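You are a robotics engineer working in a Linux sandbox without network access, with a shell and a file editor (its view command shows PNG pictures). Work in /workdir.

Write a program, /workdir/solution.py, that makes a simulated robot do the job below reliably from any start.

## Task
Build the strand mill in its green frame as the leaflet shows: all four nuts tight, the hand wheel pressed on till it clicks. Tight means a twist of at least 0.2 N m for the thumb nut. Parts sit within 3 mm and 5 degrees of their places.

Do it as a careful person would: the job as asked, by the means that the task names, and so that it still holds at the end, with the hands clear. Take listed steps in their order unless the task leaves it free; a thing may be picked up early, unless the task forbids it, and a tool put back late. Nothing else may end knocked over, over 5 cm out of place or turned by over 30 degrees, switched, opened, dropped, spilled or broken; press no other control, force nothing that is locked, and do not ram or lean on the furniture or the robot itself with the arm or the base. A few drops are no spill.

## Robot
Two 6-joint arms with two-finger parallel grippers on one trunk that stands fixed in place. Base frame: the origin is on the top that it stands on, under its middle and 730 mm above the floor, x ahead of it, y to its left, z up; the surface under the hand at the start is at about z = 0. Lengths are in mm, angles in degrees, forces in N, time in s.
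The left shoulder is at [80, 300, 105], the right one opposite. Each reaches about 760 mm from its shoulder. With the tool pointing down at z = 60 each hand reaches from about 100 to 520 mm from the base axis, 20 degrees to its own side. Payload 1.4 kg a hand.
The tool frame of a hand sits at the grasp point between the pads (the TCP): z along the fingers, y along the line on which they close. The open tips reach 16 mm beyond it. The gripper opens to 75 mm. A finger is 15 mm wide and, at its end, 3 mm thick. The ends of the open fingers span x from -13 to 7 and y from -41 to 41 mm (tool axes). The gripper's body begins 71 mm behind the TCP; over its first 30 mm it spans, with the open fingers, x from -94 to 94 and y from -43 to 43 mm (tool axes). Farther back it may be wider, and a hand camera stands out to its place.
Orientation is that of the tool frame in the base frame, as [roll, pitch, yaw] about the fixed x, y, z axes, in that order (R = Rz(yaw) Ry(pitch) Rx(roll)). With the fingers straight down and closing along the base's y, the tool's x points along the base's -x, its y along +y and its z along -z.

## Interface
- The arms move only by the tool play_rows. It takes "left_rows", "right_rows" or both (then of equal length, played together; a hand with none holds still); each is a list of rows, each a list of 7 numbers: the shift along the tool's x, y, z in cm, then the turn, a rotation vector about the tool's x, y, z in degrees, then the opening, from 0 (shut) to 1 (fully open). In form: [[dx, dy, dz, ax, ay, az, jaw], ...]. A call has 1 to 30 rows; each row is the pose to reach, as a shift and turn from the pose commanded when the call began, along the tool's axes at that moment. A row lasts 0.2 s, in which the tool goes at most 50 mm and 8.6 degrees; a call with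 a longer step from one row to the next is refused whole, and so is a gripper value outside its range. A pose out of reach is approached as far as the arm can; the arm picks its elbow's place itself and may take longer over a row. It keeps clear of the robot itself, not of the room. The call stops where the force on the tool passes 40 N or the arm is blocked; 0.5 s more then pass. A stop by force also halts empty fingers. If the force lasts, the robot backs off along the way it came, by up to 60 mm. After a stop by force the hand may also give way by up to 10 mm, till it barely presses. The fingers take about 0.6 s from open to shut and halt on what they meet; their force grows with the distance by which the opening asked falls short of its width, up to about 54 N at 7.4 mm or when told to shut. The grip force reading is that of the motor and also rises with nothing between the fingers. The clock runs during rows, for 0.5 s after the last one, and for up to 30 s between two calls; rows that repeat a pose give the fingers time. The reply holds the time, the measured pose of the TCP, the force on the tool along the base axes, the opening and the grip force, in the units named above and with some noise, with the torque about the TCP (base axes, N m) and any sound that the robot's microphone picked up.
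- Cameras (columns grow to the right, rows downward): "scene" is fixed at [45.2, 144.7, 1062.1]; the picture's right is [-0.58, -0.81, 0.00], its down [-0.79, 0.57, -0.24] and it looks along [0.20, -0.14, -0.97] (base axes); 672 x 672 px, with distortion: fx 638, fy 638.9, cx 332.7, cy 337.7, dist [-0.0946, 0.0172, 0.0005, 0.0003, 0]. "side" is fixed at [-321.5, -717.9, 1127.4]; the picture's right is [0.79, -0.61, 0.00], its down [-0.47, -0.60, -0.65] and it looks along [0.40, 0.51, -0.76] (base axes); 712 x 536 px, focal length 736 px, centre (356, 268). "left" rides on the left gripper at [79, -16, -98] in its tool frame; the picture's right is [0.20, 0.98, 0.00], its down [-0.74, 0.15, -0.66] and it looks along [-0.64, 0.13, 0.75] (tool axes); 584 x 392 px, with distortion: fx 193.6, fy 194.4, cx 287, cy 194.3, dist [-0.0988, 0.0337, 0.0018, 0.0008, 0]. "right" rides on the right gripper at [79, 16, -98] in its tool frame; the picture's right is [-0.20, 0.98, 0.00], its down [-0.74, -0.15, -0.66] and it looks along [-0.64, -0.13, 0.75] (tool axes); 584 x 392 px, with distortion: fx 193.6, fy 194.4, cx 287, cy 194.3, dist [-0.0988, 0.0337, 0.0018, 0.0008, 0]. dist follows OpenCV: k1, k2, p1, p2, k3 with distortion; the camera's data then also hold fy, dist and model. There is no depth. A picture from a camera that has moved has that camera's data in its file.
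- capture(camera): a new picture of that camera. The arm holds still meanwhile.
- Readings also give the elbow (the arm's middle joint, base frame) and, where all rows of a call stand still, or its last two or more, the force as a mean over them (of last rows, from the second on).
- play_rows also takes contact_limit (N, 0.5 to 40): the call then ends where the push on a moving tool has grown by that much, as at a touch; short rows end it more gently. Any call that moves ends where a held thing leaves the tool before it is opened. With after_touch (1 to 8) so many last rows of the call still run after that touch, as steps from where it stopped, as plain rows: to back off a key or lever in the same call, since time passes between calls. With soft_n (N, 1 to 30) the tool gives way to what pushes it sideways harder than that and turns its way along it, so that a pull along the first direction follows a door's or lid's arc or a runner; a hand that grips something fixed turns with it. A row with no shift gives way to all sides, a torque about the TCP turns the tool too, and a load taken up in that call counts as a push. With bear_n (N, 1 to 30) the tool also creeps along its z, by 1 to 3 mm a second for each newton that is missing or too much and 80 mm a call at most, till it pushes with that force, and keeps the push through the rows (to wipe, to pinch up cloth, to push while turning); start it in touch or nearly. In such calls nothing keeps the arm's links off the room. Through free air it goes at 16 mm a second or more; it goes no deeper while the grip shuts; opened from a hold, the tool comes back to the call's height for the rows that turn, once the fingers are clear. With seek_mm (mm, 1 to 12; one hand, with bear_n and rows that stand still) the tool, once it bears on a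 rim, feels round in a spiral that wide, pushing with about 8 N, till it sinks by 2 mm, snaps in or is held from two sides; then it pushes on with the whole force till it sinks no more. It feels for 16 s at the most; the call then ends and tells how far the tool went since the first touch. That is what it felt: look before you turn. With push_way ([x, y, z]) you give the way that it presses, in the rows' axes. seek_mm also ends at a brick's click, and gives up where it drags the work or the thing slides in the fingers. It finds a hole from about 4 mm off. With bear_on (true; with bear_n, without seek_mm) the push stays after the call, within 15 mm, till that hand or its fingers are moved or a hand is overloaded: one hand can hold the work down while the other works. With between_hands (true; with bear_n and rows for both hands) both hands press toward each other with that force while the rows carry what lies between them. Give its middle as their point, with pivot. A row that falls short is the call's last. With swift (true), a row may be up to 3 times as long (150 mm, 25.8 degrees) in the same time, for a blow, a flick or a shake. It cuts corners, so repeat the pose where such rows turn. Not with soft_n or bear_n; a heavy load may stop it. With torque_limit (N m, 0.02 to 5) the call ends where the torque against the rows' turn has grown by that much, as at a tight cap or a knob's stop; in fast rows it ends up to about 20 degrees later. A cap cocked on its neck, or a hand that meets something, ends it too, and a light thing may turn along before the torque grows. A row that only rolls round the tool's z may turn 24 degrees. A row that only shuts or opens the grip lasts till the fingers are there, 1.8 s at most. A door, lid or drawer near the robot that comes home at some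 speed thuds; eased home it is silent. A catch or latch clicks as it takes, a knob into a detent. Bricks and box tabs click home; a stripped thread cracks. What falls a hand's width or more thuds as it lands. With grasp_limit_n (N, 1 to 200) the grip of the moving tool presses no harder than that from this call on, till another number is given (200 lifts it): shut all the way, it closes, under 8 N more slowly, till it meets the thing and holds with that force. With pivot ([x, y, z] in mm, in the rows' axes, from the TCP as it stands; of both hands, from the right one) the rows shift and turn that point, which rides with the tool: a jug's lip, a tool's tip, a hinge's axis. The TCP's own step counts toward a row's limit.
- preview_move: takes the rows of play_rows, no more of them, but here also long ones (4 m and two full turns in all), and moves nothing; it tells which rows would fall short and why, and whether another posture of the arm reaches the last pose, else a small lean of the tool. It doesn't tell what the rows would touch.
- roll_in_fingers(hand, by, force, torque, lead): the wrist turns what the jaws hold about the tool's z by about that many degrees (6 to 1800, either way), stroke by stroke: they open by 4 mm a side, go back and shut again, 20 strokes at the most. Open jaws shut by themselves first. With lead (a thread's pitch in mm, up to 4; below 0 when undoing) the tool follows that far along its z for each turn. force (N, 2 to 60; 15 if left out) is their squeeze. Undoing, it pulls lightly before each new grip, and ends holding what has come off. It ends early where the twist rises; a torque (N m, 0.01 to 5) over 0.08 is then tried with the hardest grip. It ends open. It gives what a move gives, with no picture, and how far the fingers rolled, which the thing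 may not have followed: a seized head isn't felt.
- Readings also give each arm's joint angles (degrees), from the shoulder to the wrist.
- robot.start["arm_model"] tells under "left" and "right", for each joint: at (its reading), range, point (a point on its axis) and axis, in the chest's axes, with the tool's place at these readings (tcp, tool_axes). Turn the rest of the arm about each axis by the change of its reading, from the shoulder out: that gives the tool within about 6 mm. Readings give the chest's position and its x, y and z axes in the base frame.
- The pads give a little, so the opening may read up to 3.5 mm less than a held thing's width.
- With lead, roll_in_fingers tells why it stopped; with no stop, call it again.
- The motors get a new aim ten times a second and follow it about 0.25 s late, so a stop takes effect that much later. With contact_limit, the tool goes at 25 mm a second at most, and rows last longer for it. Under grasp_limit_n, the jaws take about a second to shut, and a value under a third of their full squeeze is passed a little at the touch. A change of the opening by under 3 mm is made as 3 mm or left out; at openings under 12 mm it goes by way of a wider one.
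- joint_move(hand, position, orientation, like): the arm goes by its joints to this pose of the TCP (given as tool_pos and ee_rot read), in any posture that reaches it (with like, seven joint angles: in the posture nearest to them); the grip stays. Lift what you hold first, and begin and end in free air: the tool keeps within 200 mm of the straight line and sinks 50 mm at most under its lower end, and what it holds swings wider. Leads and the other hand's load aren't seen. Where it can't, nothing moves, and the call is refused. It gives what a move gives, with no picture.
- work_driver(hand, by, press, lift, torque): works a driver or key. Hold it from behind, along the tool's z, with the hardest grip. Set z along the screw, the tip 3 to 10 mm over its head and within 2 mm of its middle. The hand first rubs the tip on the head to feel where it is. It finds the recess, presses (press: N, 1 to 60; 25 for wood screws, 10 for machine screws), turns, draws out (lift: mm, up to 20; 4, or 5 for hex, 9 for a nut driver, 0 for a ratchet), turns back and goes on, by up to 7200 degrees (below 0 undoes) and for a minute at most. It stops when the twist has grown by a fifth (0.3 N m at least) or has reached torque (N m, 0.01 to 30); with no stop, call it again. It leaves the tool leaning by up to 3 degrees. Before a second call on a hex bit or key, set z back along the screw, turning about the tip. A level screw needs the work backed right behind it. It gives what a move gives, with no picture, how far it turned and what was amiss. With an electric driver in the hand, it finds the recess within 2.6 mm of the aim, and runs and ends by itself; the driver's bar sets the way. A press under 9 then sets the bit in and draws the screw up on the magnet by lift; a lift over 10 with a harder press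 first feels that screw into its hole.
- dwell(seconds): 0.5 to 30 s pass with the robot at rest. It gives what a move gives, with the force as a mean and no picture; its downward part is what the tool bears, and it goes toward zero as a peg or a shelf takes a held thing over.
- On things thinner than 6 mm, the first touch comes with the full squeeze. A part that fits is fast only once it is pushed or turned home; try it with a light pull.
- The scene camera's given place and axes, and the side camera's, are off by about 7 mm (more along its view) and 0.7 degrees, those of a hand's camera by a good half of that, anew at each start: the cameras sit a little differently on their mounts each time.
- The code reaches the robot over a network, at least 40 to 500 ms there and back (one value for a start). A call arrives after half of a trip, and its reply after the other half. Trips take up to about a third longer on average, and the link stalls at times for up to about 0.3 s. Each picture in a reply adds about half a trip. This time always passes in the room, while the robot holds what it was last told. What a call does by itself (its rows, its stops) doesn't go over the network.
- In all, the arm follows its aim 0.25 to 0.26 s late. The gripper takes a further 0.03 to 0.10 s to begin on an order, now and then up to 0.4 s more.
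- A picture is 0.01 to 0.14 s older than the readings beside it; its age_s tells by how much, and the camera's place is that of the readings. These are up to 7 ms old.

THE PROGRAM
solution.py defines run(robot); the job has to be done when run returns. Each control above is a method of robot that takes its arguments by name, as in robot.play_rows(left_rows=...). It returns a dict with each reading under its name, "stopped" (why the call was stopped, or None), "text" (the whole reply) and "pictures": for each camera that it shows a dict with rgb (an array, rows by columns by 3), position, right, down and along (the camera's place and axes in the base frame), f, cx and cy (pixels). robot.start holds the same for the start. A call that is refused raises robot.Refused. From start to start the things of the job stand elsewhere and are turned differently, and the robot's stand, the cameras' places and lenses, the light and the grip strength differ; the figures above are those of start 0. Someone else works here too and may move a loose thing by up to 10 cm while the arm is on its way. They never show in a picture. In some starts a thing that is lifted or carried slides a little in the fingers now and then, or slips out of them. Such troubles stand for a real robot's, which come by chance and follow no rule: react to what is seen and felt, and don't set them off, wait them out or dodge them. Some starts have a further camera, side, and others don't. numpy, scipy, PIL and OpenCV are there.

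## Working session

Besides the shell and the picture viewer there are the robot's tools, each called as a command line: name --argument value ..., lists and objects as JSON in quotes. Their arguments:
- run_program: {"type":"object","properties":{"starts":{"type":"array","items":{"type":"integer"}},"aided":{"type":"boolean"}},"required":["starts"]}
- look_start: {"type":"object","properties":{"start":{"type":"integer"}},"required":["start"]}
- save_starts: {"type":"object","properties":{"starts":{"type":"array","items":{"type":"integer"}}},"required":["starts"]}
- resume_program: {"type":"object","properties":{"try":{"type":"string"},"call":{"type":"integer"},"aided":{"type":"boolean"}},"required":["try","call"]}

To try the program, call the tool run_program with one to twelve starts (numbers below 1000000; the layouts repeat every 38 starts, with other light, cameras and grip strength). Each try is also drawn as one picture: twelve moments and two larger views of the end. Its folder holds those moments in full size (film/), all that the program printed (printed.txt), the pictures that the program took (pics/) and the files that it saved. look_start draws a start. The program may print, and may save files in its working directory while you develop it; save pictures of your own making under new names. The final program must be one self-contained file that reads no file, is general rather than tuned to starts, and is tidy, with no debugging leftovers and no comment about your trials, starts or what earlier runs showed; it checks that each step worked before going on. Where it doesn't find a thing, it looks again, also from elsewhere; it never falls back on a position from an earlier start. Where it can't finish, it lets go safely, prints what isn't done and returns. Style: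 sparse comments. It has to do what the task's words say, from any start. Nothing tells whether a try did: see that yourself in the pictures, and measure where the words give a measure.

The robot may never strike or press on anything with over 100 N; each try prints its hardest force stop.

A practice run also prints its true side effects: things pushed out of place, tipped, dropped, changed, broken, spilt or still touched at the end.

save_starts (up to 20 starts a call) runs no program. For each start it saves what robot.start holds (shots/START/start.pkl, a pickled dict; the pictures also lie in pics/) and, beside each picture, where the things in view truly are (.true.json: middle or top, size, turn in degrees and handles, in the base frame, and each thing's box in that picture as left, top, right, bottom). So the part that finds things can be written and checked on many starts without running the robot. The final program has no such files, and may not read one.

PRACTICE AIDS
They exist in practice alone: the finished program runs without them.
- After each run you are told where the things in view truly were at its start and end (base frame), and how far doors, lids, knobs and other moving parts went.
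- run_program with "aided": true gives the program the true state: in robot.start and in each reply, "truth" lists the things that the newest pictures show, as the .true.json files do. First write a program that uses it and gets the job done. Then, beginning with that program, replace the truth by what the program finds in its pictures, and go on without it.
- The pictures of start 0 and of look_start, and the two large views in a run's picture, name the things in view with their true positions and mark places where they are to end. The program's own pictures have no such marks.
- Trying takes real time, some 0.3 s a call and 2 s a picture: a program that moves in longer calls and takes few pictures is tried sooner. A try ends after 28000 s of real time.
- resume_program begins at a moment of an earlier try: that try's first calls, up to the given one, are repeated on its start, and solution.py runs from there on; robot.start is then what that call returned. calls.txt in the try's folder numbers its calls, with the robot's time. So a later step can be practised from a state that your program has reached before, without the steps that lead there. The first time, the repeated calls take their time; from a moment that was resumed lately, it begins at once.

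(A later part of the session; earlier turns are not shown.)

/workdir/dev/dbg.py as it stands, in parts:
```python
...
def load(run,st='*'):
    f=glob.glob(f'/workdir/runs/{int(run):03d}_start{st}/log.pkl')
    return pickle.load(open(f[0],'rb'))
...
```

```bash
cd /workdir/dev; cat find.py arm.py
```

```text
# ---------------------------------------------------------------- finding things that stand on the table

SHEET_LEAN = pose(R=rot(EY * 28))
LEAFLET = [prism([(-6, 0), (195, 0), (195, 30), (150, 272), (136, 272)], -213, 213, "steel", axis=1)]


def placed(solids, T):
    return [Solid(carry(T, s.points), s.paint, s.bevel, placed(s.cuts, T)) for s in solids]


class Holder:
    """A wooden holder with the parts that lie on it at first."""

    def __init__(self, solids, paint, radius, height, parts, span):
        self.solids, self.paint, self.radius, self.height, self.parts, self.span = solids, paint, radius, height, parts, span
        self.full = solids + [s for kind, T in parts for s in placed(kind.solids, T)]


HOLDERS = (Holder(CRADLE, "red", 12, 25, [(STEEL, pose((-32, 0, 25))), (RED, pose((32, 0, 25)))], 360),
           Holder(STAND, "blue", 5, 55, [(GUIDE, pose((0, 0, 46)))], 180),
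           Holder(RACK, "wood", 12, 10, [(BAR, pose((0, y, 18))) for y in pm(29)], 180))


def blobs(shot, paint, z, least, most, allowed):
    """Middles, on the plane z, of patches of a paint that are between so many mm thick; the thickest first."""
    mask = ((shot.masks[paint] > 0.4) & ~shot.hidden).astype(np.uint8)
    mask = cv2.morphologyEx(mask, cv2.MORPH_CLOSE, np.ones((3, 3), np.uint8))
    depth = cv2.GaussianBlur(cv2.distanceTransform(mask, cv2.DIST_L2, 5), (0, 0), 1)
    rows, columns = np.nonzero((depth == cv2.dilate(depth, np.ones((7, 7)))) & (depth > 1.2))
    points = shot.on_plane(np.c_[columns, rows], z)
    thick = depth[rows, columns] * carry(inv(shot.T), points)[:, 2] / shot.focal[0]
    out = []
    for k in np.argsort(-thick):
        if least < thick[k] < most and allowed(points[k]) and all(norm(points[k] - p) > 14 for p in out):
            out.append(points[k])
    return out


def table_doubt(T, mm=12, degrees=10, loose=1.0):
    """The twists of a thing that stands on the table, seen by a camera whose place is known so loosely."""
    upright = pose(R=T[:3, :3].T)
    return adjoint(upright) @ np.diag([mm, mm, 2 * loose, 0.5 * loose, 0.5 * loose, degrees])


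def guesses(shot, solids, rest, point, yaws, reach, middle):
    """Poses on the table near a point, as (gain, share, pose), by how well they cover their paints."""
    view = inv(shot.T)
    pixels = int(reach * shot.focal[0] / max(carry(view, point)[2], 40)) + 2
    for yaw in yaws:
        T = flat(*point[:2], 0, yaw) @ flat(-middle[0], -middle[1]) @ rest
        gain, share, moved = cover(shot, solids, view @ T, pixels)
        anchor = carry(T, middle)
        yield gain, share, shifted(T, shot.on_plane(shot.pixels(carry(moved, middle)), anchor[2]) - anchor)


def settle_on(shot, solids, T, reaches, others=(), loose=1.0):
    """Fits a thing that stands on the table; the fit gets its pose there and a merit."""
    view = inv(shot.T)
    fit = Fit(shot, [(solids, view @ T)] + list(others), 0, table_doubt(T, loose=loose), reaches)
    found = shot.T @ fit.T
    spot = shot.on_plane(shot.pixels(fit.T[:3, 3]), T[2, 3])
    fit.place = pose(spot, rot(EZ * rotvec(found @ inv(T))[2]) @ T[:3, :3])
    fit.gain, fit.share, _ = cover(shot, solids, fit.T, 0)
    fit.merit = fit.count * (1 - 0.12 / max(fit.score, 0.12)) * ramp(fit.share, 0, 0.15)
    return fit


def best_fit(shot, solids, rest, points, yaws, reach, tries=3, others=(), loose=1.0, middle=(0, 0, 0)):
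    starts = []
    for _, share, T in sorted((g for p in points for g in guesses(shot, solids, rest, p, yaws, reach, middle)),
                              key=lambda g: -g[0]):
        if share > 0.05 and len(starts) < tries and all(
                norm(T[:3, 3] - S[:3, 3]) > 25 or 20 < norm(rotvec(T @ inv(S))) % 180 < 160 or yaws[-1] > 180
                and norm(rotvec(T @ inv(S))) > 20 for S in starts):
            starts.append(T)
    near = starts and shot.focal[0] > norm(starts[0][:3, 3] - shot.T[:3, 3])
    reaches = (6, 4, 3, 2) if near or len(solids) > 2 else (3, 2, 2)
    fits = [settle_on(shot, solids, T, reaches, others, loose) for T in starts]
    return max(fits, key=lambda f: f.merit, default=None)


def leaflet_merit(shot, places):
    """The leaflet shows as three rows of four pictures with clear gutters; places are rows of x, y and heading."""
    marks = carry(SHEET_LEAN, [(0, y + dy, z + dz) for y in (-151, -50, 50, 151) for z in (36, 124, 212)
                               for dy, dz in ((0, 0), (-46, 5), (46, 5), (0, 45))])
    light = cv2.GaussianBlur(shot.rgb.mean(2), (0, 0), 1.5)
    paper = cv2.morphologyEx(light, cv2.MORPH_CLOSE, np.ones((51, 51), np.uint8))
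    ink = cv2.GaussianBlur(np.clip(1 - light / (paper + 0.01), 0, 0.4), (0, 0), 2.5)
    out = []
    for part in np.array_split(places, len(places) // 2000 + 1):
        c, s = np.cos(np.radians(part[:, 2:])), np.sin(np.radians(part[:, 2:]))
        p = np.stack([part[:, :1] + c * marks[:, 0] - s * marks[:, 1], part[:, 1:2] + s * marks[:, 0] + c * marks[:, 1],
                      marks[:, 2] + 0 * c], -1)
        uv = shot.project(p)
        column, row = np.clip(uv.round().astype(int), 0, shot.size - 1).transpose(2, 0, 1)
        seen = (shot.shows(uv) & ~shot.hidden[row, column]).reshape(len(p), 12, 4)
        dark = ink[row, column].reshape(len(p), 12, 4)
        gutter = (dark * seen)[..., 1:].sum(2) / np.maximum(seen[..., 1:].sum(2), 1)
        out.append((np.clip(dark[..., 0] - gutter - 0.08, -0.12, 0.12) * seen[..., 0] * (seen.sum(2) > 2)).sum(1))
    return np.concatenate(out)


def find_leaflet(shots):
    places = np.mgrid[70:330:12, -330:330:12, -28:29:7].reshape(3, -1).T.astype(float)
    places = places[np.argsort(-sum(leaflet_merit(shot, places) for shot in shots))[:20]]
    places = (places[:, None] + np.mgrid[-8:9:4, -8:9:4, -4:5:2].reshape(3, -1).T).reshape(-1, 3)
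    merits = sum(leaflet_merit(shot, places) for shot in shots)
    x, y, yaw = places[merits.argmax()]
    return flat(x, y, 0, yaw), merits.max()


def find_holder(shot, holder, allowed):
    points = blobs(shot, holder.paint, holder.height, holder.radius / 4, holder.radius * 3, allowed)
    middle = next((s.middle for s in holder.full if s.paint == holder.paint and holder.paint != "wood"), np.zeros(3))
    fit = best_fit(shot, holder.full, np.eye(4), points[:8], range(0, holder.span, 15), 35, middle=middle, loose=2)
    return fit


SORTS = (("brass", 13, 4, 22, (BRASS,)), ("black", 12, 5, 22, (NUT, SPACER)), ("brown", 25, 14, 36, (WHEEL,)))


def ribbed(shot, T):
    """How much the light changes across the upper face of a standing brass block, given in the camera."""
    up = np.sign(inv(T)[2, 3])
    points = np.array([[(x, y, 13 * up) for y in (-3, 0, 3)] for x in np.arange(-6.5, 7)])
    light = shot.colours(shot.pixels(carry(T, points.reshape(-1, 3))).reshape(-1, 3, 2)).mean((1, 2))
    return np.ptp(light) / light.mean()


def identify(shot, kinds, point, tumbled=False, others=(), reach=10):
    """The likeliest kind and pose of the part at a point."""
    fits = []
    for kind in kinds:
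        rests = kind.rests if tumbled else kind.rests[:2 if kind is BRASS else 1]
        for rest in rests:
            upright = abs(rest[2, 2]) > 0.9
            yaws = [0] if kind is WHEEL else [0, 15] if kind is NUT and upright else range(0, 180 if upright else 360, 15)
            fit = best_fit(shot, kind.solids, rest, [point], yaws, reach, 5, others)
            if fit:
                fit.kind, fit.rest = kind, rest
                if kind is BRASS and upright:
                    fit.ribs = ribbed(shot, fit.T)
                    fit.merit *= 1.0 if (fit.ribs > 0.25) == (rest[2, 2] > 0) else 0.3
                fits.append(fit)
    return sorted(fits, key=lambda f: -f.merit)

# ---------------------------------------------------------------- one arm

class Trouble(Exception):
    """A step did not go as it should."""


class Arm:
    """Moves an arm in the mill's axes, and learns from its pictures how the hand differs from its readings."""

    # Doubt in: the foot, the hand on its flange, what is left over nearby; per joint offset, sag, gain and play.
    DOUBT = np.array([(16, 16, 6, 0.8, 0.8, 1.5), (1.5, 1.5, 1.5, 0.4, 0.4, 0.7), (0.5, 0.5, 0.5, 0.15, 0.15, 0.15),
                      (1, 2, 2, 2, 2, 2), (0, 0.25, 0.3, 0.4, 1.5, 0), (0.2, 1, 0.4, 0.4, 1, 0.2),
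                      (0.04, 0.02, 0.02, 0.02, 0.04, 0.02)], float).ravel()
    USUAL = np.array([0, 10, 0, -30, 0, 0.0])

    def __init__(self, robot, name):
        self.robot, self.name, self.side = robot, name, 1 if name == "left" else -1
        x, y, _ = np.add(robot.start["arm_model"][name]["point"][0], robot.start["chest position"])
        self.base = self.origin = flat(x, y)
        self.x, self.P = np.zeros(42), np.diag(self.DOUBT ** 2)
        self.x[[36, 40]] = -0.07
        self.q, self.play, self.trim = None, np.zeros(6), np.zeros(6)
        self.part = self.grip = None
        self.note(robot.start)
        self.aim, self.jaw = self.read, self.gap
        shot = Shot(robot.start["pictures"][name])
        self.lens = self.listed_lens = inv(self.read) @ shot.T
        self.find_fingers(shot)

    def find_fingers(self, shot):
        T = inv(self.lens)
        scene = [(placed(FINGERS[-1][:3], pose(-EY * self.gap / 2)) + placed(FINGERS[1][:3], pose(EY * self.gap / 2)), T),
                 ([box((-94, 4), pm(60), (-101, -60), "finger")], T)]
        fit = Fit(shot, scene, 0, adjoint(self.listed_lens) @ spread(4, 0.4), (16, 10, 6, 4, 3, 2, 2), inv(self.listed_lens))
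        print(self.name, 'fingers %.2f' % fit.score, inv(fit.T)[:3, 3] - self.listed_lens[:3, 3])  #D
        if fit.score > 0.3:
            self.lens = inv(fit.T)

    def note(self, reply):
        self.reply, self.gap = reply, reply[self.name + "_finger_gap"]
        self.force = np.array(reply.get(self.name + "_mean force", reply[self.name + "_ft_force"]), float)
        turned = Rotation.from_euler("xyz", reply[self.name + "_ee_rot"], degrees=True).as_matrix()
        self.moved_to(pose(reply[self.name + "_tool_pos"], turned))

    def moved_to(self, read):
        q = joints(inv(self.base) @ read)
        if self.q is not None:
            step = q - self.q
            self.play = np.clip(self.play + np.sign(step) * np.maximum(np.abs(step) - 0.06, 0) / 0.08, -1, 1)
            keep = np.ones(42)
            keep[12:18] = np.exp(-norm(step) / 25)
            self.x *= keep
            self.P = self.P * np.outer(keep, keep) + np.diag((1 - keep ** 2) * self.DOUBT ** 2)
        self.read, self.q = read, q

    def bend(self, q, x):
        """What to add to read joint angles."""
        offset, sag, gain, play = np.moveaxis(x[..., 18:].reshape(*x.shape[:-1], 4, 6), -2, 0)
        torque = gravity(q, self.part.kind.mass if self.part else 0) - (0, 8, 5.5, 0.3, 0, 0)
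        return offset + sag * torque + gain * np.radians(q - self.USUAL) + play * self.play

    def tool_for(self, x):
        return self.origin @ twist(x[..., :6]) @ chain(self.q + self.bend(self.q, x))[..., 6, :, :] @ twist(
            x[..., 6:12] + x[..., 12:18])

    @property
    def tool(self):
        return self.tool_for(self.x)

    @property
    def foot(self):
        return self.origin @ twist(self.x[:6])

    def solve(self, tools, rough=False):
        """The readings at which the hand would truly be in these poses."""
        true = joints(inv(self.foot) @ tools @ inv(twist(self.x[6:12] + self.x[12:18])))
        if rough:
            return true - self.x[18:24] - self.x[30:36] * np.radians(true - self.USUAL)
        return true - self.bend(true - self.bend(true, self.x), self.x)

    def body(self):
        links = self.foot @ chain(joints(inv(self.foot) @ self.tool))
        return [(LIMBS[k], links[k]) for k in range(5)] + hand_scene(links[6], self.gap) + [(WRIST, links[6])]

    def run(self, qs, jaws=None, **options):
        """Plays one row for each set of joint angles."""
        jaws = np.full(len(qs), self.jaw) if jaws is None else jaws
        poses = self.base @ chain(np.clip(qs, LOWEST - (0, 20, 10, 0, 0, 0) + 0.3, HIGHEST - 0.3))[:, 6]
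        for k in range(0, len(poses), 30):
            steps = untwist(inv(self.aim) @ poses[k:k + 30]) * (0.1, 0.1, 0.1, 1, 1, 1)
            rows = np.c_[steps, np.clip(np.array(jaws[k:k + 30]) / 75, 0, 1)]
            self.note(self.robot.play_rows(**{self.name + "_rows": rows.tolist()}, **options))
            self.aim, self.jaw = poses[k:k + 30][-1], jaws[k:k + 30][-1]
            if self.reply["stopped"]:
                self.aim, self.trim = self.read, np.zeros(6)
                return self.reply["stopped"]

    def follow(self, qs, pace=42, **options):
        """Goes along a line of joint angles at so many mm a row, and more gently near its ends."""
        qs = np.vstack([joints(inv(self.base) @ self.aim), qs])
        qs = np.vstack([np.linspace(a, b, int(np.abs(b - a).max()) + 2)[1:] for a, b in zip(qs, qs[1:])])
        tools = chain(np.vstack([joints(inv(self.base) @ self.aim), qs]))[:, 6]
        steps = untwist(inv(tools[:-1]) @ tools[1:])
        length, angle = norm(steps[:, :3], axis=1), norm(steps[:, 3:], axis=1)
        gone = np.cumsum(length + angle)
        speed = np.minimum(pace, 6 + 0.7 * np.minimum(gone, gone[-1] - gone))
        clock = np.r_[0, np.cumsum(np.maximum(length / speed, angle / np.minimum(8, speed / 2)) + 1e-6)]
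        ticks = np.linspace(0, clock[-1], int(clock[-1]) + 2)[1:]
        qs = np.vstack([joints(inv(self.base) @ self.aim), qs])
        rows = np.column_stack([np.interp(ticks, clock, column) for column in qs.T])
        return self.run(np.vstack([rows, rows[-1]]), **options)

    def slide(self, goal, pace=20, **options):
        """Moves the hand straight to a pose."""
        start = self.tool
        step = untwist(inv(start) @ goal)
        shares = np.linspace(0, 1, int(norm(step) / 8) + 2)[1:, None]
        return self.follow(self.solve(start @ twist(step * shares)) + self.trim, pace, **options)

    def reach(self, goal, within=1.0, tries=4, pace=20):
        """Slides to a pose and makes up for what the joints lack."""
        for k in range(tries):
            stopped = self.slide(goal, pace)
            if stopped:
                raise Trouble(f"the {self.name} arm was stopped: {stopped}")
            miss = untwist(inv(goal) @ self.tool)
            if max(norm(miss[:3]), norm(miss[3:]) * 0.7) < within or k == tries - 1:
                return miss
            self.trim = np.clip(self.trim + 0.7 * (self.solve(goal) - self.q), -3, 3)

    def set_jaw(self, gap, rows=2, **options):
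        return self.run(np.tile(joints(inv(self.base) @ self.aim), (rows, 1)), np.full(rows, float(gap)), **options)

    def look(self):
        shot = Shot(self.robot.capture(camera=self.name)["pictures"][self.name])
        self.moved_to(shot.T @ inv(self.listed_lens))
        shot.T = self.tool @ self.lens
        return shot

    def in_view(self, held=True):
        """What of the hand, and in it, the camera sees."""
        T = inv(self.lens)
        return hand_scene(T, self.gap) + ([(self.part.kind.solids, T @ self.grip)] if self.part and held else [])

    def sight(self, shot, solids, T, others, reaches, free=np.zeros((6, 1)), start=None, least=0.3):
        """Fits a thing, free to have the given twists, and learns from it; the fit gets the thing's pose."""
        def seen(x, at):
            return inv(self.tool_for(x) @ self.lens) @ at

        expected = seen(self.x, T)
        H = untwist(inv(expected) @ seen(self.x + 0.01 * np.eye(42), T)).T / 0.01
        noise = spread(0.25, 0.08) ** 2
        S = H @ self.P @ H.T + free @ free.T + noise
        fit = Fit(shot, [(solids, expected if start is None else start)] + list(others), 0,
                  np.linalg.cholesky(S), reaches, expected)
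        fit.place, fit.good = shot.T @ fit.T, fit.score > least and fit.count > 12 and fit.surprise < 9
        if fit.good:
            pull, x = np.zeros(6), self.x
            for _ in range(3):
                fit.place = T @ twist(free @ free.T @ pull)
                pull += np.linalg.solve(S, untwist(inv(seen(x, fit.place)) @ fit.T) - noise @ pull)
                x = self.x + self.P @ H.T @ pull
            info = fit.info * min(1, 80 / fit.count)
            gain = self.P @ H.T
            self.x, self.P = x, self.P - gain @ info @ inv(np.eye(6) + S @ info) @ gain.T
            self.P = (self.P + self.P.T) / 2
            shot.T = self.tool @ self.lens
        return fit
```

```bash
cd /workdir/dev; cat bench.py plan.py; cat p1.py lib.py dbg.py mont.py base.py
```

```text
# ---------------------------------------------------------------- what is where

KIT = {BRASS: 4, SPACER: 2, NUT: 4, WHEEL: 1}


class Part:
    def __init__(self, kind, T, holder=None, merit=0.0):
        self.kind, self.T, self.holder, self.merit = kind, T, holder, merit
        self.state = "loose"


def lean(heading_, forward):
    return rot(EZ * heading_) @ rot(-EY * forward) @ DOWN


def posture_cost(q):
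    room = leeway(q)
    return np.where(room > 3.5, (np.maximum(14 - room, 0) / 4) ** 2, np.inf)


class Bench:
    """The arms, what stands on the table, and ways round it."""

    def __init__(self, robot):
        self.robot = robot
        self.arms = [Arm(robot, name) for name in ("left", "right")]
        self.parts, self.holders, self.shots = [], {}, []
        self.leaflet = self.overhead = None
        self.margin = 25.0
        self.random = np.random.default_rng(0)

    def robot_items(self, but=None):
        centre = np.mean([arm.foot @ inv(arm.base) for arm in self.arms], 0)
        items = [(MAST, flat(*centre[:2, 3], 0, heading(centre)))]
        items += [(FOOT, flat(*arm.foot[:2, 3], 0, heading(arm.foot))) for arm in self.arms]
        return items + [item for arm in self.arms if arm is not but for item in arm.body()]

    def things(self, but=()):
        items = [(holder.solids, T) for holder, T in self.holders.items()]
        return items + [(p.kind.solids, p.T) for p in self.parts if p.state != "held" and p not in but]

    def room(self, arm, but=()):
        items = [(solids, T, 0.0) for solids, T in [(FRAME, np.eye(4))] + self.things(but)]
        items += [(solids, T, 3.0 + self.margin) for solids, T in self.robot_items(arm)]
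        wall = ([box((90, 300), pm(330), (0, 270))], np.eye(4), 0.0)
        return Room(items + [wall if self.leaflet is None else (LEAFLET, self.leaflet, 8.0 + self.margin)])

    def around(self, shot, but=(), frame=True):
        """The things that may hide others in a shot."""
        view = inv(shot.T)
        return [(solids, view @ T) for solids, T in [(FRAME, np.eye(4))] * frame + self.things(but)]

    def hide(self, shot, arm=None):
        view = inv(shot.T)
        shot.hidden |= silhouette(shot, [(solids, view @ T) for solids, T in self.robot_items(arm)], 3)
        if arm:
            body = [box((-94, 8), pm(75), (-130, -55), "finger")]
            shot.hidden |= silhouette(shot, arm.in_view() + [(body, inv(arm.lens))], 2)
        return shot

    def in_reach(self, p):
        near = min(norm(p[:2] - arm.foot[:2, 3]) for arm in self.arms)
        at = carry(self.arms[0].base @ inv(self.arms[0].foot), p)
        return near < 680 and at[0] > -70 and abs(at[1]) < 720

    # ------------------------------------------------------------ getting about

    def travel(self, arm, goal, jaw=None):
        """Takes the hand, and what it holds, round everything to a pose."""
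        jaw = arm.jaw if jaw is None else jaw
        gap, held = max(arm.gap, jaw), arm.part and (arm.part.kind.solids, arm.grip)
        room, foot = self.room(arm), arm.foot
        ends = np.array([arm.tool, goal])
        slack = room.clearance(arm, ends, gap, held, fine=False)
        nodes = list(joints(inv(foot) @ ends))
        for T, q in zip(ends, nodes[:2]):
            nodes += [joints(inv(foot) @ shifted(T, EZ * dz)) for dz in (20, 45, 80)]
            nodes += [joints(inv(foot) @ T @ pose(-EZ * dz)) for dz in (30, 70)]
            nodes += [q - (0, back, 0, 0, 0, 0) for back in (10, 20, 35)]
            nodes += [(q[0], -25, 0, -15, 0, roll) for roll in (0, q[5])]

        def line(a, b):
            return np.linspace(a, b, int(np.abs((b - a) * (2, 2, 1.5, 1, 1, 0.6)).max() / 3.5) + 2)

        def free(a, b, wide):
            tools = foot @ chain(line(a, b))[:, 6]
            away = np.array([norm(untwist(inv(T) @ tools), axis=1) for T in ends])
            need = np.minimum(wide, (slack[:, None] - 1.5 + 0.14 * away).min(0))
            return (room.clearance(arm, tools, gap, held, False, need) >= need).all()

        for wide in (16, 16, 10, 6):
            nodes = nodes[:2] + [np.array(q, float) for q in nodes[2:] if leeway(np.array(q)) > 6]
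            cost = norm((np.array(nodes)[:, None] - np.array(nodes)) * (1.5, 1.5, 1.2, 0.8, 0.8, 0.6), axis=2) + 4
            known = set()
            while True:
                before = dijkstra(cost, indices=1, return_predecessors=True)[1]
                if before[0] < 0:
                    break
                path = [0]
                while path[-1] != 1:
                    path.append(before[path[-1]])
                for a, b in zip(path, path[1:]):
                    if (a, b) not in known and not free(nodes[a], nodes[b], wide):
                        cost[a, b] = cost[b, a] = 0
                        break
                    known.add((a, b))
                else:
                    qs = np.vstack([line(nodes[a], nodes[b])[1:] for a, b in zip(path, path[1:])])
                    arm.jaw = jaw
                    arm.trim *= bool(arm.part)
                    stopped = arm.follow(arm.solve(foot @ chain(qs)[:, 6]) + arm.trim)
                    if stopped:
                        raise Trouble(f"the {arm.name} arm was stopped on its way: {stopped}")
                    return
            nodes += list(np.array(nodes)[self.random.integers(2, size=24)]
                          + self.random.normal((0, -15, 0, 0, 0, 0), (12, 15, 15, 15, 15, 25), (24, 6)))
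        raise Trouble(f"no free way for the {arm.name} arm")

    def park(self, arm):
        q = np.array([62.0 * arm.side, -32, 12, -14, 0, 0])
        if np.abs(arm.q - q).max() > 10:
            self.travel(arm, arm.foot @ chain(q)[6])

    def use(self, arm):
        for other in self.arms:
            if other is not arm:
                self.park(other)

    def viewpoints(self, arm, point, distance, clear=14):
        """Poses, best first and each with its cost, from which the hand's camera sees a point well."""
        bearing = np.degrees(np.arctan2(*(point - arm.foot[:3, 3])[1::-1]))
        ray = unit(np.array([-0.36, 0.1 * arm.side, 1]))
        tools, costs = [], []
        for swing, forward, share in itertools.product(range(-100, 101, 20), range(-10, 51, 10), (0.85, 1, 1.25, 1.6, 2.1)):
            R = lean(bearing + swing, forward)
            tools.append(pose(point - R @ (arm.lens[:3, 3] + ray * distance * share), R))
            costs.append((swing / 50) ** 2 + ((forward - 10) / 16) ** 2 + (np.log(share) / 0.2) ** 2)
        tools = np.array(tools)
        costs = np.array(costs) + posture_cost(arm.solve(tools, rough=True))
        room = self.room(arm)
        held = arm.part and (arm.part.kind.solids, arm.grip)
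        for k in np.argsort(costs)[:np.isfinite(costs).sum()]:
            eye = carry(tools[k], arm.lens[:3, 3])
            screened = norm(point[:2]) > 40 and hull(FRAME).distance(np.linspace(eye, point, 50), 12) < 10
            if not screened and room.clearance(arm, tools[k], 75, held, False, clear)[0] >= clear:
                yield costs[k], tools[k]

    def look_at(self, arm, point, distance, skip=0):
        for _, T in itertools.islice(self.viewpoints(arm, point, distance, 14 + self.margin), skip, None):
            self.use(arm)
            self.travel(arm, T, None if arm.part else 75)
            return self.hide(arm.look(), arm)

    # ------------------------------------------------------------ looking round

    def sight_frame(self, arm, shot):
        """Sets the arm's calibration by the frame, if a shot shows enough of it."""
        others = arm.in_view() + self.around(shot, frame=False)
        fit = arm.sight(shot, FRAME, np.eye(4), others, (5, 3, 2, 2), least=0.4) if self.margin < 10 else None
        if fit is None or not fit.good:
            start = cover(shot, FRAME, inv(shot.T), 45 if self.margin > 10 else 15)[2]
            fit = arm.sight(shot, FRAME, np.eye(4), others, (20, 14, 9, 6, 4, 3, 2, 2), start=start, least=0.4)
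        print('  frame %s %.2f n%.0f s%.1f' % (arm.name, fit.score, fit.count, fit.surprise), fit.good)  #D
        return fit.good

    def find_mill(self):
        """Lifts the arms out of the way and finds the frame in the scene camera."""
        for arm in self.arms:
            back = min(range(0, 60, 5), key=lambda d: abs(chain(arm.q - (0, d, 0, 0, 0, 0))[6, 2, 3] - 340))
            high = arm.q - (0, back, 0, 0, 0, 0)
            arm.follow([high, (high[0], -35, 0, -14, 0, 0), (62.0 * arm.side, -35, 0, -14, 0, 0)])
        for swing in (62, 100, 20):
            for arm in self.arms:
                arm.follow([(swing * arm.side, -35, 0, -14, 0, 0)])
            shot = self.hide(Shot(self.robot.capture(camera="scene")["pictures"]["scene"]))
            points = blobs(shot, "green", 30, 12, 90, lambda p: self.in_reach(p) and abs(p[1]) < 450)
            fit = best_fit(shot, FRAME, np.eye(4), points[:6], range(-90, 91, 10), 50, loose=3)
            if fit and fit.score > 0.35:
                for arm in self.arms:
                    arm.origin = inv(fit.place) @ arm.base
                shot.T = self.overhead = inv(fit.T)
                return shot
        raise Trouble("the green frame is not to be seen")

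    def spot_leaflet(self):
        T, merit = find_leaflet(self.shots)
        print('leaflet', T[:2, 3], heading(T), merit)  #D
        if merit > 0.55:
            self.leaflet = T

    def spot_things(self, shot):
        """Adds the holders and loose parts in a shot that are not known yet."""
        view, hidden = inv(shot.T), shot.hidden.copy()

        def plain(p):
            return self.in_reach(p) and shot.T[2, 3] - p[2] > 0.42 * norm(shot.T[:3, 3] - p)

        if self.leaflet is not None:
            shot.hidden |= silhouette(shot, [(LEAFLET, view @ self.leaflet)], 2)
        shot.hidden |= silhouette(shot, self.around(shot), 2)
        for holder in HOLDERS:
            fit = holder not in self.holders and find_holder(shot, holder, plain)
            if fit and fit.score > 0.3 and fit.share > 0.3:
                self.holders[holder] = fit.place
                self.parts += [Part(kind, fit.place @ T, holder) for kind, T in holder.parts]
                shot.hidden |= silhouette(shot, [(holder.full, fit.T)], 3)
                print('holder', holder.paint, fit.place[:2, 3], heading(fit.place), '%.2f %.2f' % (fit.score, fit.share))  #D
        for paint, z, least, most, kinds in SORTS:
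            for point in blobs(shot, paint, z, least, most, plain):
                if all(norm(p.T[:2, 3] - point[:2]) > 26 for p in self.parts if p.state == "loose"):
                    for fit in identify(shot, kinds, point, others=self.around(shot))[:1]:
                        if fit.score > (0.2 if paint == "brass" else 0.6) and fit.share > 0.12:
                            self.parts.append(Part(fit.kind, fit.place, merit=fit.score))
                            print('part', fit.kind.name, fit.place[:3, 3], round(heading(fit.place)), fit.place[2, 2], '%.2f' % fit.score)  #D
        shot.hidden = hidden

    def missing(self):
        return [h for h in HOLDERS if h not in self.holders] + [
            kind for kind, count in KIT.items() if sum(p.kind is kind for p in self.parts) < count]

    def sweep(self, enough):
        """Looks over the table with the hands' cameras."""
        for reach, bearings in ((270, (0, 40, -40, 80, -85)), (450, (0, 30, -30, 60, -60)), (150, (20, -30, 70, -80))):
            for arm, bearing in itertools.product(self.arms, bearings):
                if enough():
                    return
                shot = self.look_at(arm, carry(arm.foot @ flat(0, 0, 0, bearing * arm.side), (reach, 0, 0)), 270)
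                if shot:
                    self.spot_things(shot)

    def survey(self):
        self.shots = [self.find_mill()]
        self.spot_leaflet()
        self.spot_things(self.shots[0])
        for margin, distance, skips in ((25, 300, (0,)), (6, 250, (0, 6, 14))):
            self.margin = margin
            for arm in self.arms:
                for skip in skips:
                    shot = self.look_at(arm, np.array([0, 0, 60.0]), distance, skip)
                    if shot and self.sight_frame(arm, shot) and margin < 10:
                        self.shots.append(shot)
        self.margin = 0.0
        self.spot_leaflet()
        for shot in self.shots:
            if self.missing():
                self.spot_things(shot)
        self.sweep(lambda: not self.missing())

# ---------------------------------------------------------------- choosing how to take a part

class Seat:
    """Where a part belongs: its pose, the way that it goes in, for how many mm, and how far it may slide down alone."""

    def __init__(self, name, kind, T, run, fall=0.0, way=-EZ):
        self.name, self.kind, self.T, self.run, self.fall, self.way = name, kind, T, run, fall, way
        self.part = None

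    def out(self, T, distance):
        return shifted(T, -self.way * distance)


LIFT = 32.0


def tightness(room):
    return np.where(room > 1.2, np.maximum(8 - room, 0) ** 2 / 7, np.inf)


def opening(width):
    return min(75.0, width + 16)


class Ends:
    """The grasps of a part at one end of a move: costs by posture at once, and by room as they are asked for."""

    def __init__(self, arm, room, kind, T, seat=None):
        self.arm, self.room, self.kind, self.seat = arm, room, kind, seat
        self.poses = T @ kind.same
        self.tools = self.poses[:, None] @ kind.grasps
        way = seat.way if seat else -EZ
        marks = (0, seat.run + 4, seat.run + 16) if seat else (0, LIFT)
        self.costs = np.max([posture_cost(arm.solve(shifted(self.tools, -way * d), rough=True)) for d in marks], 0)
        down, ahead = -self.tools[..., 2, 2], -self.tools[..., 2, 0]
        self.costs += np.where(down > 0.2, (np.degrees(np.arccos(np.clip(down, -1, 1))) / 28) ** 2, np.inf)
        self.costs += 8 * ramp(ahead, -0.1, -0.7)
        self.checked, self.falls = np.zeros(self.costs.shape, bool), np.zeros(self.costs.shape)

    def check(self, k, g):
        T, width, seat = self.tools[k, g], self.kind.widths[g], self.seat
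        self.checked[k, g] = True
        if not seat:
            tools = np.array([shifted(T, EZ * z) for z in (1.5, 15, LIFT)])
            self.costs[k, g] += tightness(self.room.clearance(self.arm, tools, opening(width) - 4, enough=1.2).min())
            return
        heights = np.r_[np.arange(0, seat.fall + 1, 3), np.linspace(seat.fall, seat.run + 16, 5)[1:]]
        tools = np.array([seat.out(T, d) for d in heights])
        enough = np.where(heights >= seat.fall, 1.2, -np.inf)
        rooms = np.minimum.accumulate(self.room.clearance(self.arm, tools, width + 5, enough=enough)[::-1])[::-1]
        costs = (tightness(rooms) + heights / 3)[heights <= seat.fall]
        self.costs[k, g] += costs.min()
        self.falls[k, g] = heights[costs.argmin()]


def match(pick, put, budget=np.inf):
    """The cheapest grasp that suits both ends, as (cost, grasp, way of picking, way of putting)."""
    while True:
        total = pick.costs.min(0) + put.costs.min(0) + pick.kind.costs
        g = total.argmin()
        if not total[g] < budget:
            return np.inf, None, None, None
        i, j = pick.costs[:, g].argmin(), put.costs[:, g].argmin()
        if not put.checked[j, g]:
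            put.check(j, g)
        elif not pick.checked[i, g]:
            pick.check(i, g)
        else:
            return total[g], g, i, j


def seats():
    """The leaflet's steps in order, each a list of places to fill."""
    towers = (("left", TOWER_Y), ("right", -TOWER_Y))
    return [
        [Seat(f"lower {n} brass block", BRASS, pose((0, y, 57)), 83, 24) for n, y in towers],
        [Seat("steel roller", STEEL, pose((0, 0, 70)), 72, 9)],
        [Seat(f"{n} spacer block", SPACER, pose((0, y, 85.5)), 57, 12) for n, y in towers],
        [Seat("red roller", RED, pose((0, 0, 101)), 41, 3)],
        [Seat(f"upper {n} brass block", BRASS, pose((0, y, 114), rot(OVER)), 26, 9) for n, y in towers],
        [Seat(f"{n} clamp bar", BAR, pose((0, y, 131)), 19, 6) for n, y in towers],
        [Seat(f"{m} {n} thumb nut", NUT, pose((x, y, 143)), 11) for m, x in (("back", STUD_X), ("front", -STUD_X))
         for n, y in towers],
        [Seat("hand wheel", WHEEL, pose((0, SHAFT_END - 11, 70), rot((90, 0, 0))), 14, way=EY)],
        [Seat("strand guide", GUIDE, pose((POCKET_X, 0, 51)), 21, 6)]]
from f2 import *
class FakeRobot: pass
KN={'brass':BRASS,'spacer':SPACER,'steel':STEEL,'red':RED,'clamp':BAR,'nut':NUT,'wheel':WHEEL,'guide':GUIDE}
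def true_parts(th,Mt):
    out=[]
    for x in th:
        k=[v for n,v in KN.items() if n in x['name']][0];c=carry(inv(Mt),np.array(x['centre']));yaw=x['yaw']+90-heading(Mt)
        if k in(STEEL,RED):T=pose((c[0],334,25))
        elif k is WHEEL:T=flat(c[0],c[1],25)
        else:T=flat(*c,yaw)@pose(R=rot(OVER if x['tilt']>120 else UPRIGHT))
        out.append(Part(k,T))
    return out
def fake(n):
    r=FakeRobot();r.start=pickle.load(open(f'../shots/{n}/start.pkl','rb'));b=Bench(r);th=truth(n);Mt=mill_true(th);b.margin=0
    for a in b.arms:a.origin=inv(Mt)@a.base;a.q=np.array([62.0*a.side,-32,12,-14,0,0])
    b.parts=true_parts(th,Mt);b.leaflet=R[n][2] if n!=6 else flat(160,0)
    b.holders={HOLDERS[0]:flat(-50,334),HOLDERS[1]:flat(0,-318),HOLDERS[2]:flat(30,-184)}
    return b
if __name__=='__main__':
  import io,contextlib
  for n in map(int,sys.argv[1:]) if sys.argv[1:] else R:
    with contextlib.redirect_stdout(io.StringIO()): b=fake(n)
    o=[];t=time.time()
    for step in seats():
        while step:
            best=(np.inf,)
            for part in b.parts:
                if part.state!='loose' or part.kind is not step[0].kind or part.kind is BRASS and part.T[2,2]*step[0].T[2,2]<0:continue
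                some=part
                for a in b.arms:
                    room=b.room(a,[part]);pick=Ends(a,room,part.kind,part.T)
                    for seat in step:
                        put=Ends(a,room,part.kind,seat.T,seat);c,g,i,j=match(pick,put,best[0])
                        if c<best[0]:best=(c,part,seat,a,put.falls[j,g],put.tools[j,g])
            if best[0]==np.inf:part,seat=some,step[0];o.append(part.kind.name[:3]+':----')
            else:
                c,part,seat,a,fall,T=best;o.append('%s:%s%.0f'%(part.kind.name[:3],a.name[0].upper(),c)+('/%d'%fall if fall else ''))
            step.remove(seat);part.state='placed';part.T=seat.T
    print(n,*o,'%.0fs'%(time.time()-t),flush=True)
for _f in ['geo','see','parts','chain','room','find','arm','bench','plan','dbg']:
    exec(compile(open(f'/workdir/dev/{_f}.py').read(),_f,'exec'))
import pickle,glob,json,sys,time
from mont import mont,label
np.set_printoptions(precision=2,suppress=True,linewidth=200)
def load(run,st='*'):
    f=glob.glob(f'/workdir/runs/{int(run):03d}_start{st}/log.pkl')
    return pickle.load(open(f[0],'rb'))
def readT(r,h):
    return pose(r[h+'_tool_pos'],Rotation.from_euler('xyz',r[h+'_ee_rot'],degrees=True).as_matrix())
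def shots_of(log):
    out=[];last=None
    for i,(n,k,r) in enumerate(log):
        if 'left_tool_pos' in r:last=r
        for c,p in r['pictures'].items():
            s=Shot(p);s.cam=c;s.i=i;s.raw=p['rgb'];s.last=last;s.T0=s.T.copy();s.tag=n;out.append(s)
    return out
def draw(shot,items,sc=2,crop=None,tag=''):
    im=cv2.resize(shot.raw[...,::-1],None,fx=sc,fy=sc,interpolation=cv2.INTER_CUBIC)
    allp=[]
    for o,T in items:
        uv=shot.pixels(carry(T,o.points));allp.append(uv)
        tr=getattr(o,'trust',np.ones(len(uv)));ms=o.miss(shot,T) if hasattr(o,'found') else 0*tr
        for p,t,m in zip((uv+.5)*sc-.5,tr,ms):
            col=(255,0,0) if t<.03 else (0,0,255) if abs(m)>1 else (0,255,255)
            cv2.circle(im,tuple(int(x) for x in p*16),10,col,-1,cv2.LINE_AA,4)
    if crop:
        p=np.vstack(allp);c=((p.min(0)+p.max(0))/2*sc).astype(int) if len(p) else shot.size*sc//2
        x=int(np.clip(c[0]-crop//2,0,max(0,im.shape[1]-crop)));y=int(np.clip(c[1]-crop//2,0,max(0,im.shape[0]-crop)))
        im=im[y:y+crop,x:x+crop]
    return label(im,tag or getattr(shot,'i',''))
import sys,cv2,numpy as np
def mont(ims,cols,out='/workdir/m1.png'):
    h=max(i.shape[0] for i in ims);w=max(i.shape[1] for i in ims)
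    rows=(len(ims)+cols-1)//cols
    M=np.zeros((rows*h,cols*w,3),np.uint8)
    for k,i in enumerate(ims):
        M[k//cols*h:k//cols*h+i.shape[0],k%cols*w:k%cols*w+i.shape[1]]=i
    cv2.imwrite(out,M)
def label(i,t):
    i=np.ascontiguousarray(i);cv2.putText(i,str(t),(3,14),cv2.FONT_HERSHEY_SIMPLEX,.5,(0,0,0),3);cv2.putText(i,str(t),(3,14),cv2.FONT_HERSHEY_SIMPLEX,.5,(0,255,255),1);return i
if __name__=='__main__':
    cols=int(sys.argv[1]);sc=float(sys.argv[2])
    mont([label(cv2.resize(cv2.imread(f),None,fx=sc,fy=sc,interpolation=cv2.INTER_CUBIC),f.split('/')[-1]) for f in sys.argv[3:]],cols)
import pickle, time
LOG=[]
class Bot:
    def __init__(s,robot):
        s.r=robot; s.last=robot.start
        s.cmd={h:s.read(h) for h in('left','right')}
        s.jaw={h:s.last[h+'_finger_gap']/75 for h in s.cmd}
        s.chain={h:Chain(robot.start['arm_model'][h],np.array([0,0,105.])) for h in s.cmd}
        LOG.append(('start',{},robot.start))
    def call(s,name,tag='',**k):
        t=time.time()
        r=getattr(s.r,name)(**k)
        LOG.append((name+':'+tag,dict(k,cmd={h:s.cmd[h].copy() for h in s.cmd}),r))
        if 'left_tool_pos' in r: s.last=r
        s.dt=time.time()-t
        return r
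    def read(s,h):
        return pose(rpy(s.last[h+'_ee_rot']),s.last[h+'_tool_pos'])
    def go(s,h,T,jaw=None,step=30,turn=7,hold=1,**k):
        if jaw is not None: s.jaw[h]=jaw
        while True:
            D=np.linalg.inv(s.cmd[h])@T
            v=Rot.from_matrix(D[:3,:3]).as_rotvec(degrees=True)
            n=max(1,int(np.ceil(max(np.linalg.norm(D[:3,3])/step,np.linalg.norm(v)/turn))))
            m=min(n,30-hold)
            rows=[[*map(float,D[:3,3]*(i/n)/10),*map(float,v*i/n),min(1.,float(s.jaw[h]))] for i in range(1,m+1)]
            s.cmd[h]=s.cmd[h]@pose(rotv(np.radians(v*m/n)),D[:3,3]*m/n)
            r=s.call('play_rows',**{h+'_rows':rows+[rows[-1]]*hold},**k)
            if m==n or r['stopped']: return r
def look_at(target,az,tilt,dist,roll=0):
    R=Rz(az)@Ry(-tilt)@Rz(roll)@DOWN
    return pose(R,np.array(target)-R[:,2]*dist)
def save():
    pickle.dump(LOG,open('log.pkl','wb'))
```

View /workdir/start0/pics/000_scene.png

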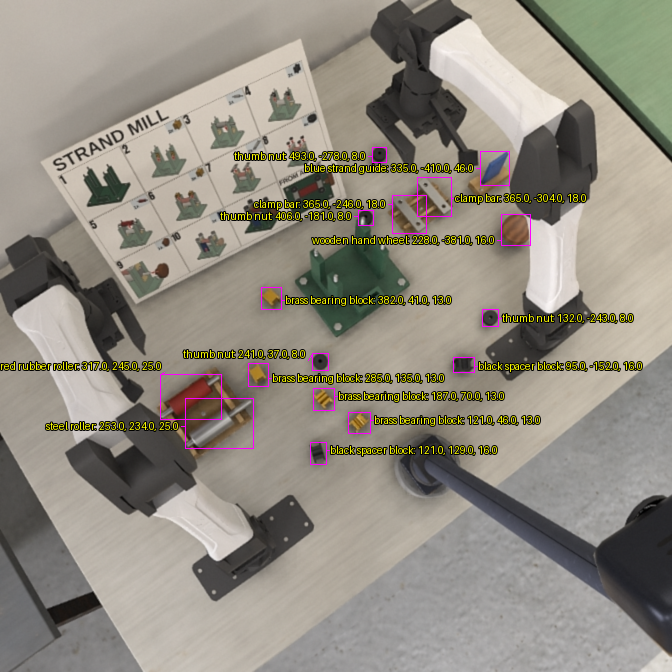

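View /workdir/start0/pics/000_side.png

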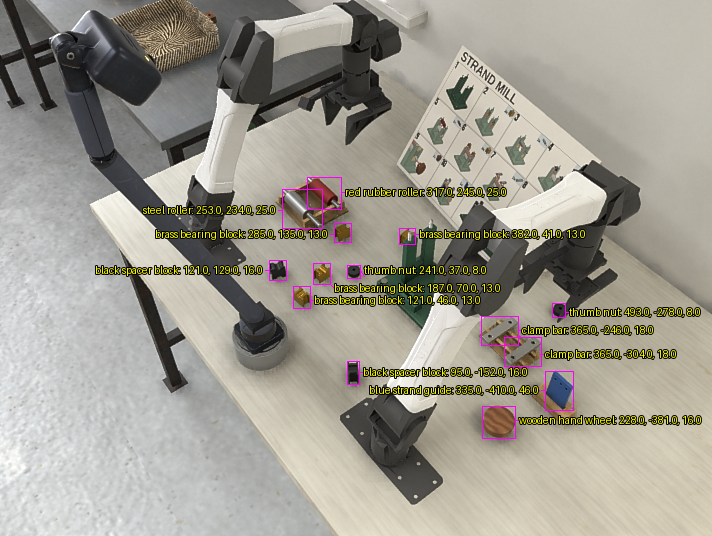

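```bash
cd /workdir; df -h . | tail -1; ls runs; ls runs/007*/ | head -30; ls runs/007_start8/pics | head -8; head -12 runs/007_start8/calls.txt | cut -c1-200; du -sh runs/007_start8; python3 - <<'E'
import pickle
l=pickle.load(open('/workdir/runs/007_start8/log.pkl','rb'))
for n,k,r in l[1:4]:
    print(n,{a:(b if a not in('pictures','truth') else '..') for a,b in r.items()})
for n,k,r in l:
    if r['pictures'] and n!='start':
        print({c:{a:b for a,b in p.items() if a!='rgb'} for c,p in r['pictures'].items()}, r['text'][:400]);break
E
```

```text
/dev/vda        252G  2.3G   79G   3% /
003_start1
004_start4
005_start4
006_start1
006_start12
006_start8
007_start1
calls.txt
film
film.png
log.pkl
pics
printed.txt
solution.pyls: cannot access 'runs/007_start8/pics': No such file or directory
head: cannot open 'runs/007_start8/calls.txt' for reading: No such file or directory
du: cannot access 'runs/007_start8': No such file or directory
Traceback (most recent call last):
  File "<stdin>", line 2, in <module>
FileNotFoundError: [Errno 2] No such file or directory: '/workdir/runs/007_start8/log.pkl'
```

```bash
cd /workdir; R=runs/007_start1; ls $R/pics | head -8; head -8 $R/calls.txt | cut -c1-200; du -sh $R $R/*; python3 - <<'E'
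import pickle
l=pickle.load(open('/workdir/runs/007_start1/log.pkl','rb'))
for n,k,r in l[1:3]:
    print(n,{a:(b if a not in('pictures','truth') else '..') for a,b in r.items()})
for n,k,r in l:
    if r['pictures'] and n!='start':
        print({c:{a:b for a,b in p.items() if a!='rgb'} for c,p in r['pictures'].items()}, r['text'][:400]);break
E
```

```text
000_left.json
000_left.png
000_right.json
000_right.png
000_scene.json
000_scene.png
000_side.json
000_side.png
1 2.5 s play_rows
2 4.2 s dwell
3 5.9 s dwell
4 7.6 s dwell
5 8.8 s play_rows
6 9.9 s play_rows
7 11.0 s play_rows
8 12.1 s play_rows
25M	runs/007_start1
play_rows: {'stopped': None, 'text': "time_s: 2.5\nleft_tool_pos: [301.6, 118.1, 188.4]\nleft_ee_rot: [-179.7, 19.7, -180.0]\nleft_ft_force: [-0.2, -1.0, -1.0]\nleft_wrist_torque: [-0.06, -0.03, -0.03]\nleft_finger_gap: 74.9\nleft_finger_force: 0.1\nleft_joint angles: [38.6, 1.2, 0.0, 88.3, 74.7, 101.9, 36.9]\nleft_elbow: [80.1, 284.1, 368.9]\nright_tool_pos: [398.2, -298.1, 130.9]\nright_ee_rot: [179.8, 0.1, 179.6]\nright_ft_force: [0.0, 0.9, -0.9]\nright_wrist_torque: [-0.01, -0.01, -0.02]\nright_finger_gap: 74.9\nright_finger_force: 0.1\nright_joint angles: [0.2, 24.9, 0.0, 72.8, 82.2, 89.8, 0.6]\nright_elbow: [190.9, -299.9, 345.0]\nleft joints allow a turn about the tool's z of: [160.0, -80.0]\nchest position: [-0.2, 0.1, 104.9]\nchest axes: [[1.0, 0.0, 0.0], [0.0, 1.0, 0.0], [0.0, 0.0, 1.0]]", 'time_s': 2.5, 'left_tool_pos': [301.6, 118.1, 188.4], 'left_ee_rot': [-179.7, 19.7, -180.0], 'left_ft_force': [-0.2, -1.0, -1.0], 'left_wrist_torque': [-0.06, -0.03, -0.03], 'left_finger_gap': 74.9, 'left_finger_force': 0.1, 'left_joint angles': [38.6, 1.2, 0.0, 88.3, 74.7, 101.9, 36.9], 'left_elbow': [80.1, 284.1, 368.9], 'right_tool_pos': [398.2, -298.1, 130.9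], 'right_ee_rot': [179.8, 0.1, 179.6], 'right_ft_force': [0.0, 0.9, -0.9], 'right_wrist_torque': [-0.01, -0.01, -0.02], 'right_finger_gap': 74.9, 'right_finger_force': 0.1, 'right_joint angles': [0.2, 24.9, 0.0, 72.8, 82.2, 89.8, 0.6], 'right_elbow': [190.9, -299.9, 345.0], "left joints allow a turn about the tool's z of": [160.0, -80.0], 'chest position': [-0.2, 0.1, 104.9], 'chest axes': [[1.0, 0.0, 0.0], [0.0, 1.0, 0.0], [0.0, 0.0, 1.0]], 'truth': '..', 'pictures': '..'}
dwell: {'stopped': None, 'text': 'time_s: 4.2\nleft_tool_pos: [301.7, 118.0, 188.5]\nleft_ee_rot: [-179.7, 19.7, -180.0]\nleft_ft_force: [0.9, -1.5, -0.8]\nleft_mean force: [0.39, -0.4, -1.14]\nleft_wrist_torque: [-0.02, 0.01, -0.02]\nleft_finger_gap: 74.9\nleft_finger_force: 0.0\nleft_joint angles: [38.6, 1.2, 0.0, 88.3, 74.7, 101.9, 36.9]\nleft_elbow: [80.1, 284.1, 368.9]\nright_tool_pos: [398.2, -298.1, 130.9]\nright_ee_rot: [179.8, 0.1, 179.6]\nright_ft_force: [-1.6, 0.4, -0.1]\nright_mean force: [-0.23, 0.19, 0.1]\nright_wrist_torque: [-0.02, -0.01, -0.01]\nright_finger_gap: 74.9\nright_finger_force: 0.1\nright_joint angles: [0.2, 24.9, 0.0, 72.8, 82.2, 89.8, 0.6]\nright_elbow: [190.9, -299.9, 345.0]\nchest position: [-0.2, 0.1, 104.9]\nchest axes: [[1.0, 0.0, 0.0], [0.0, 1.0, 0.0], [0.0, 0.0, 1.0]]', 'time_s': 4.2, 'left_tool_pos': [301.7, 118.0, 188.5], 'left_ee_rot': [-179.7, 19.7, -180.0], 'left_ft_force': [0.9, -1.5, -0.8], 'left_mean force': [0.39, -0.4, -1.14], 'left_wrist_torque': [-0.02, 0.01, -0.02], 'left_finger_gap': 74.9, 'left_finger_force': 0.0, 'left_joint angles': [38.6, 1.2, 0.0, 88.3, 74.7, 101.9, 36.9], 'left_elbow': [80.1, 284.1, 368.9], 'right_tool_pos': [398.2, -298.1, 130.9], 'right_ee_rot': [179.8, 0.1, 179.6], 'right_ft_force': [-1.6, 0.4, -0.1], 'right_mean force': [-0.23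, 0.19, 0.1], 'right_wrist_torque': [-0.02, -0.01, -0.01], 'right_finger_gap': 74.9, 'right_finger_force': 0.1, 'right_joint angles': [0.2, 24.9, 0.0, 72.8, 82.2, 89.8, 0.6], 'right_elbow': [190.9, -299.9, 345.0], 'chest position': [-0.2, 0.1, 104.9], 'chest axes': [[1.0, 0.0, 0.0], [0.0, 1.0, 0.0], [0.0, 0.0, 1.0]], 'truth': '..', 'pictures': '..'}
{'right': {'position': array([ 220.7, -169.3,  160.9]), 'right': array([-0.7915,  0.5832,  0.1828]), 'down': array([ 0.0396, -0.2495,  0.9675]), 'along': array([0.6099, 0.7731, 0.1744]), 'f': 193.6, 'cx': 287.0, 'cy': 194.3, 'fy': 194.4, 'dist': array([-0.0988,  0.0337,  0.0018,  0.0008,  0.    ]), 'model': 'radial', 'age_s': 0.017}} taken
```

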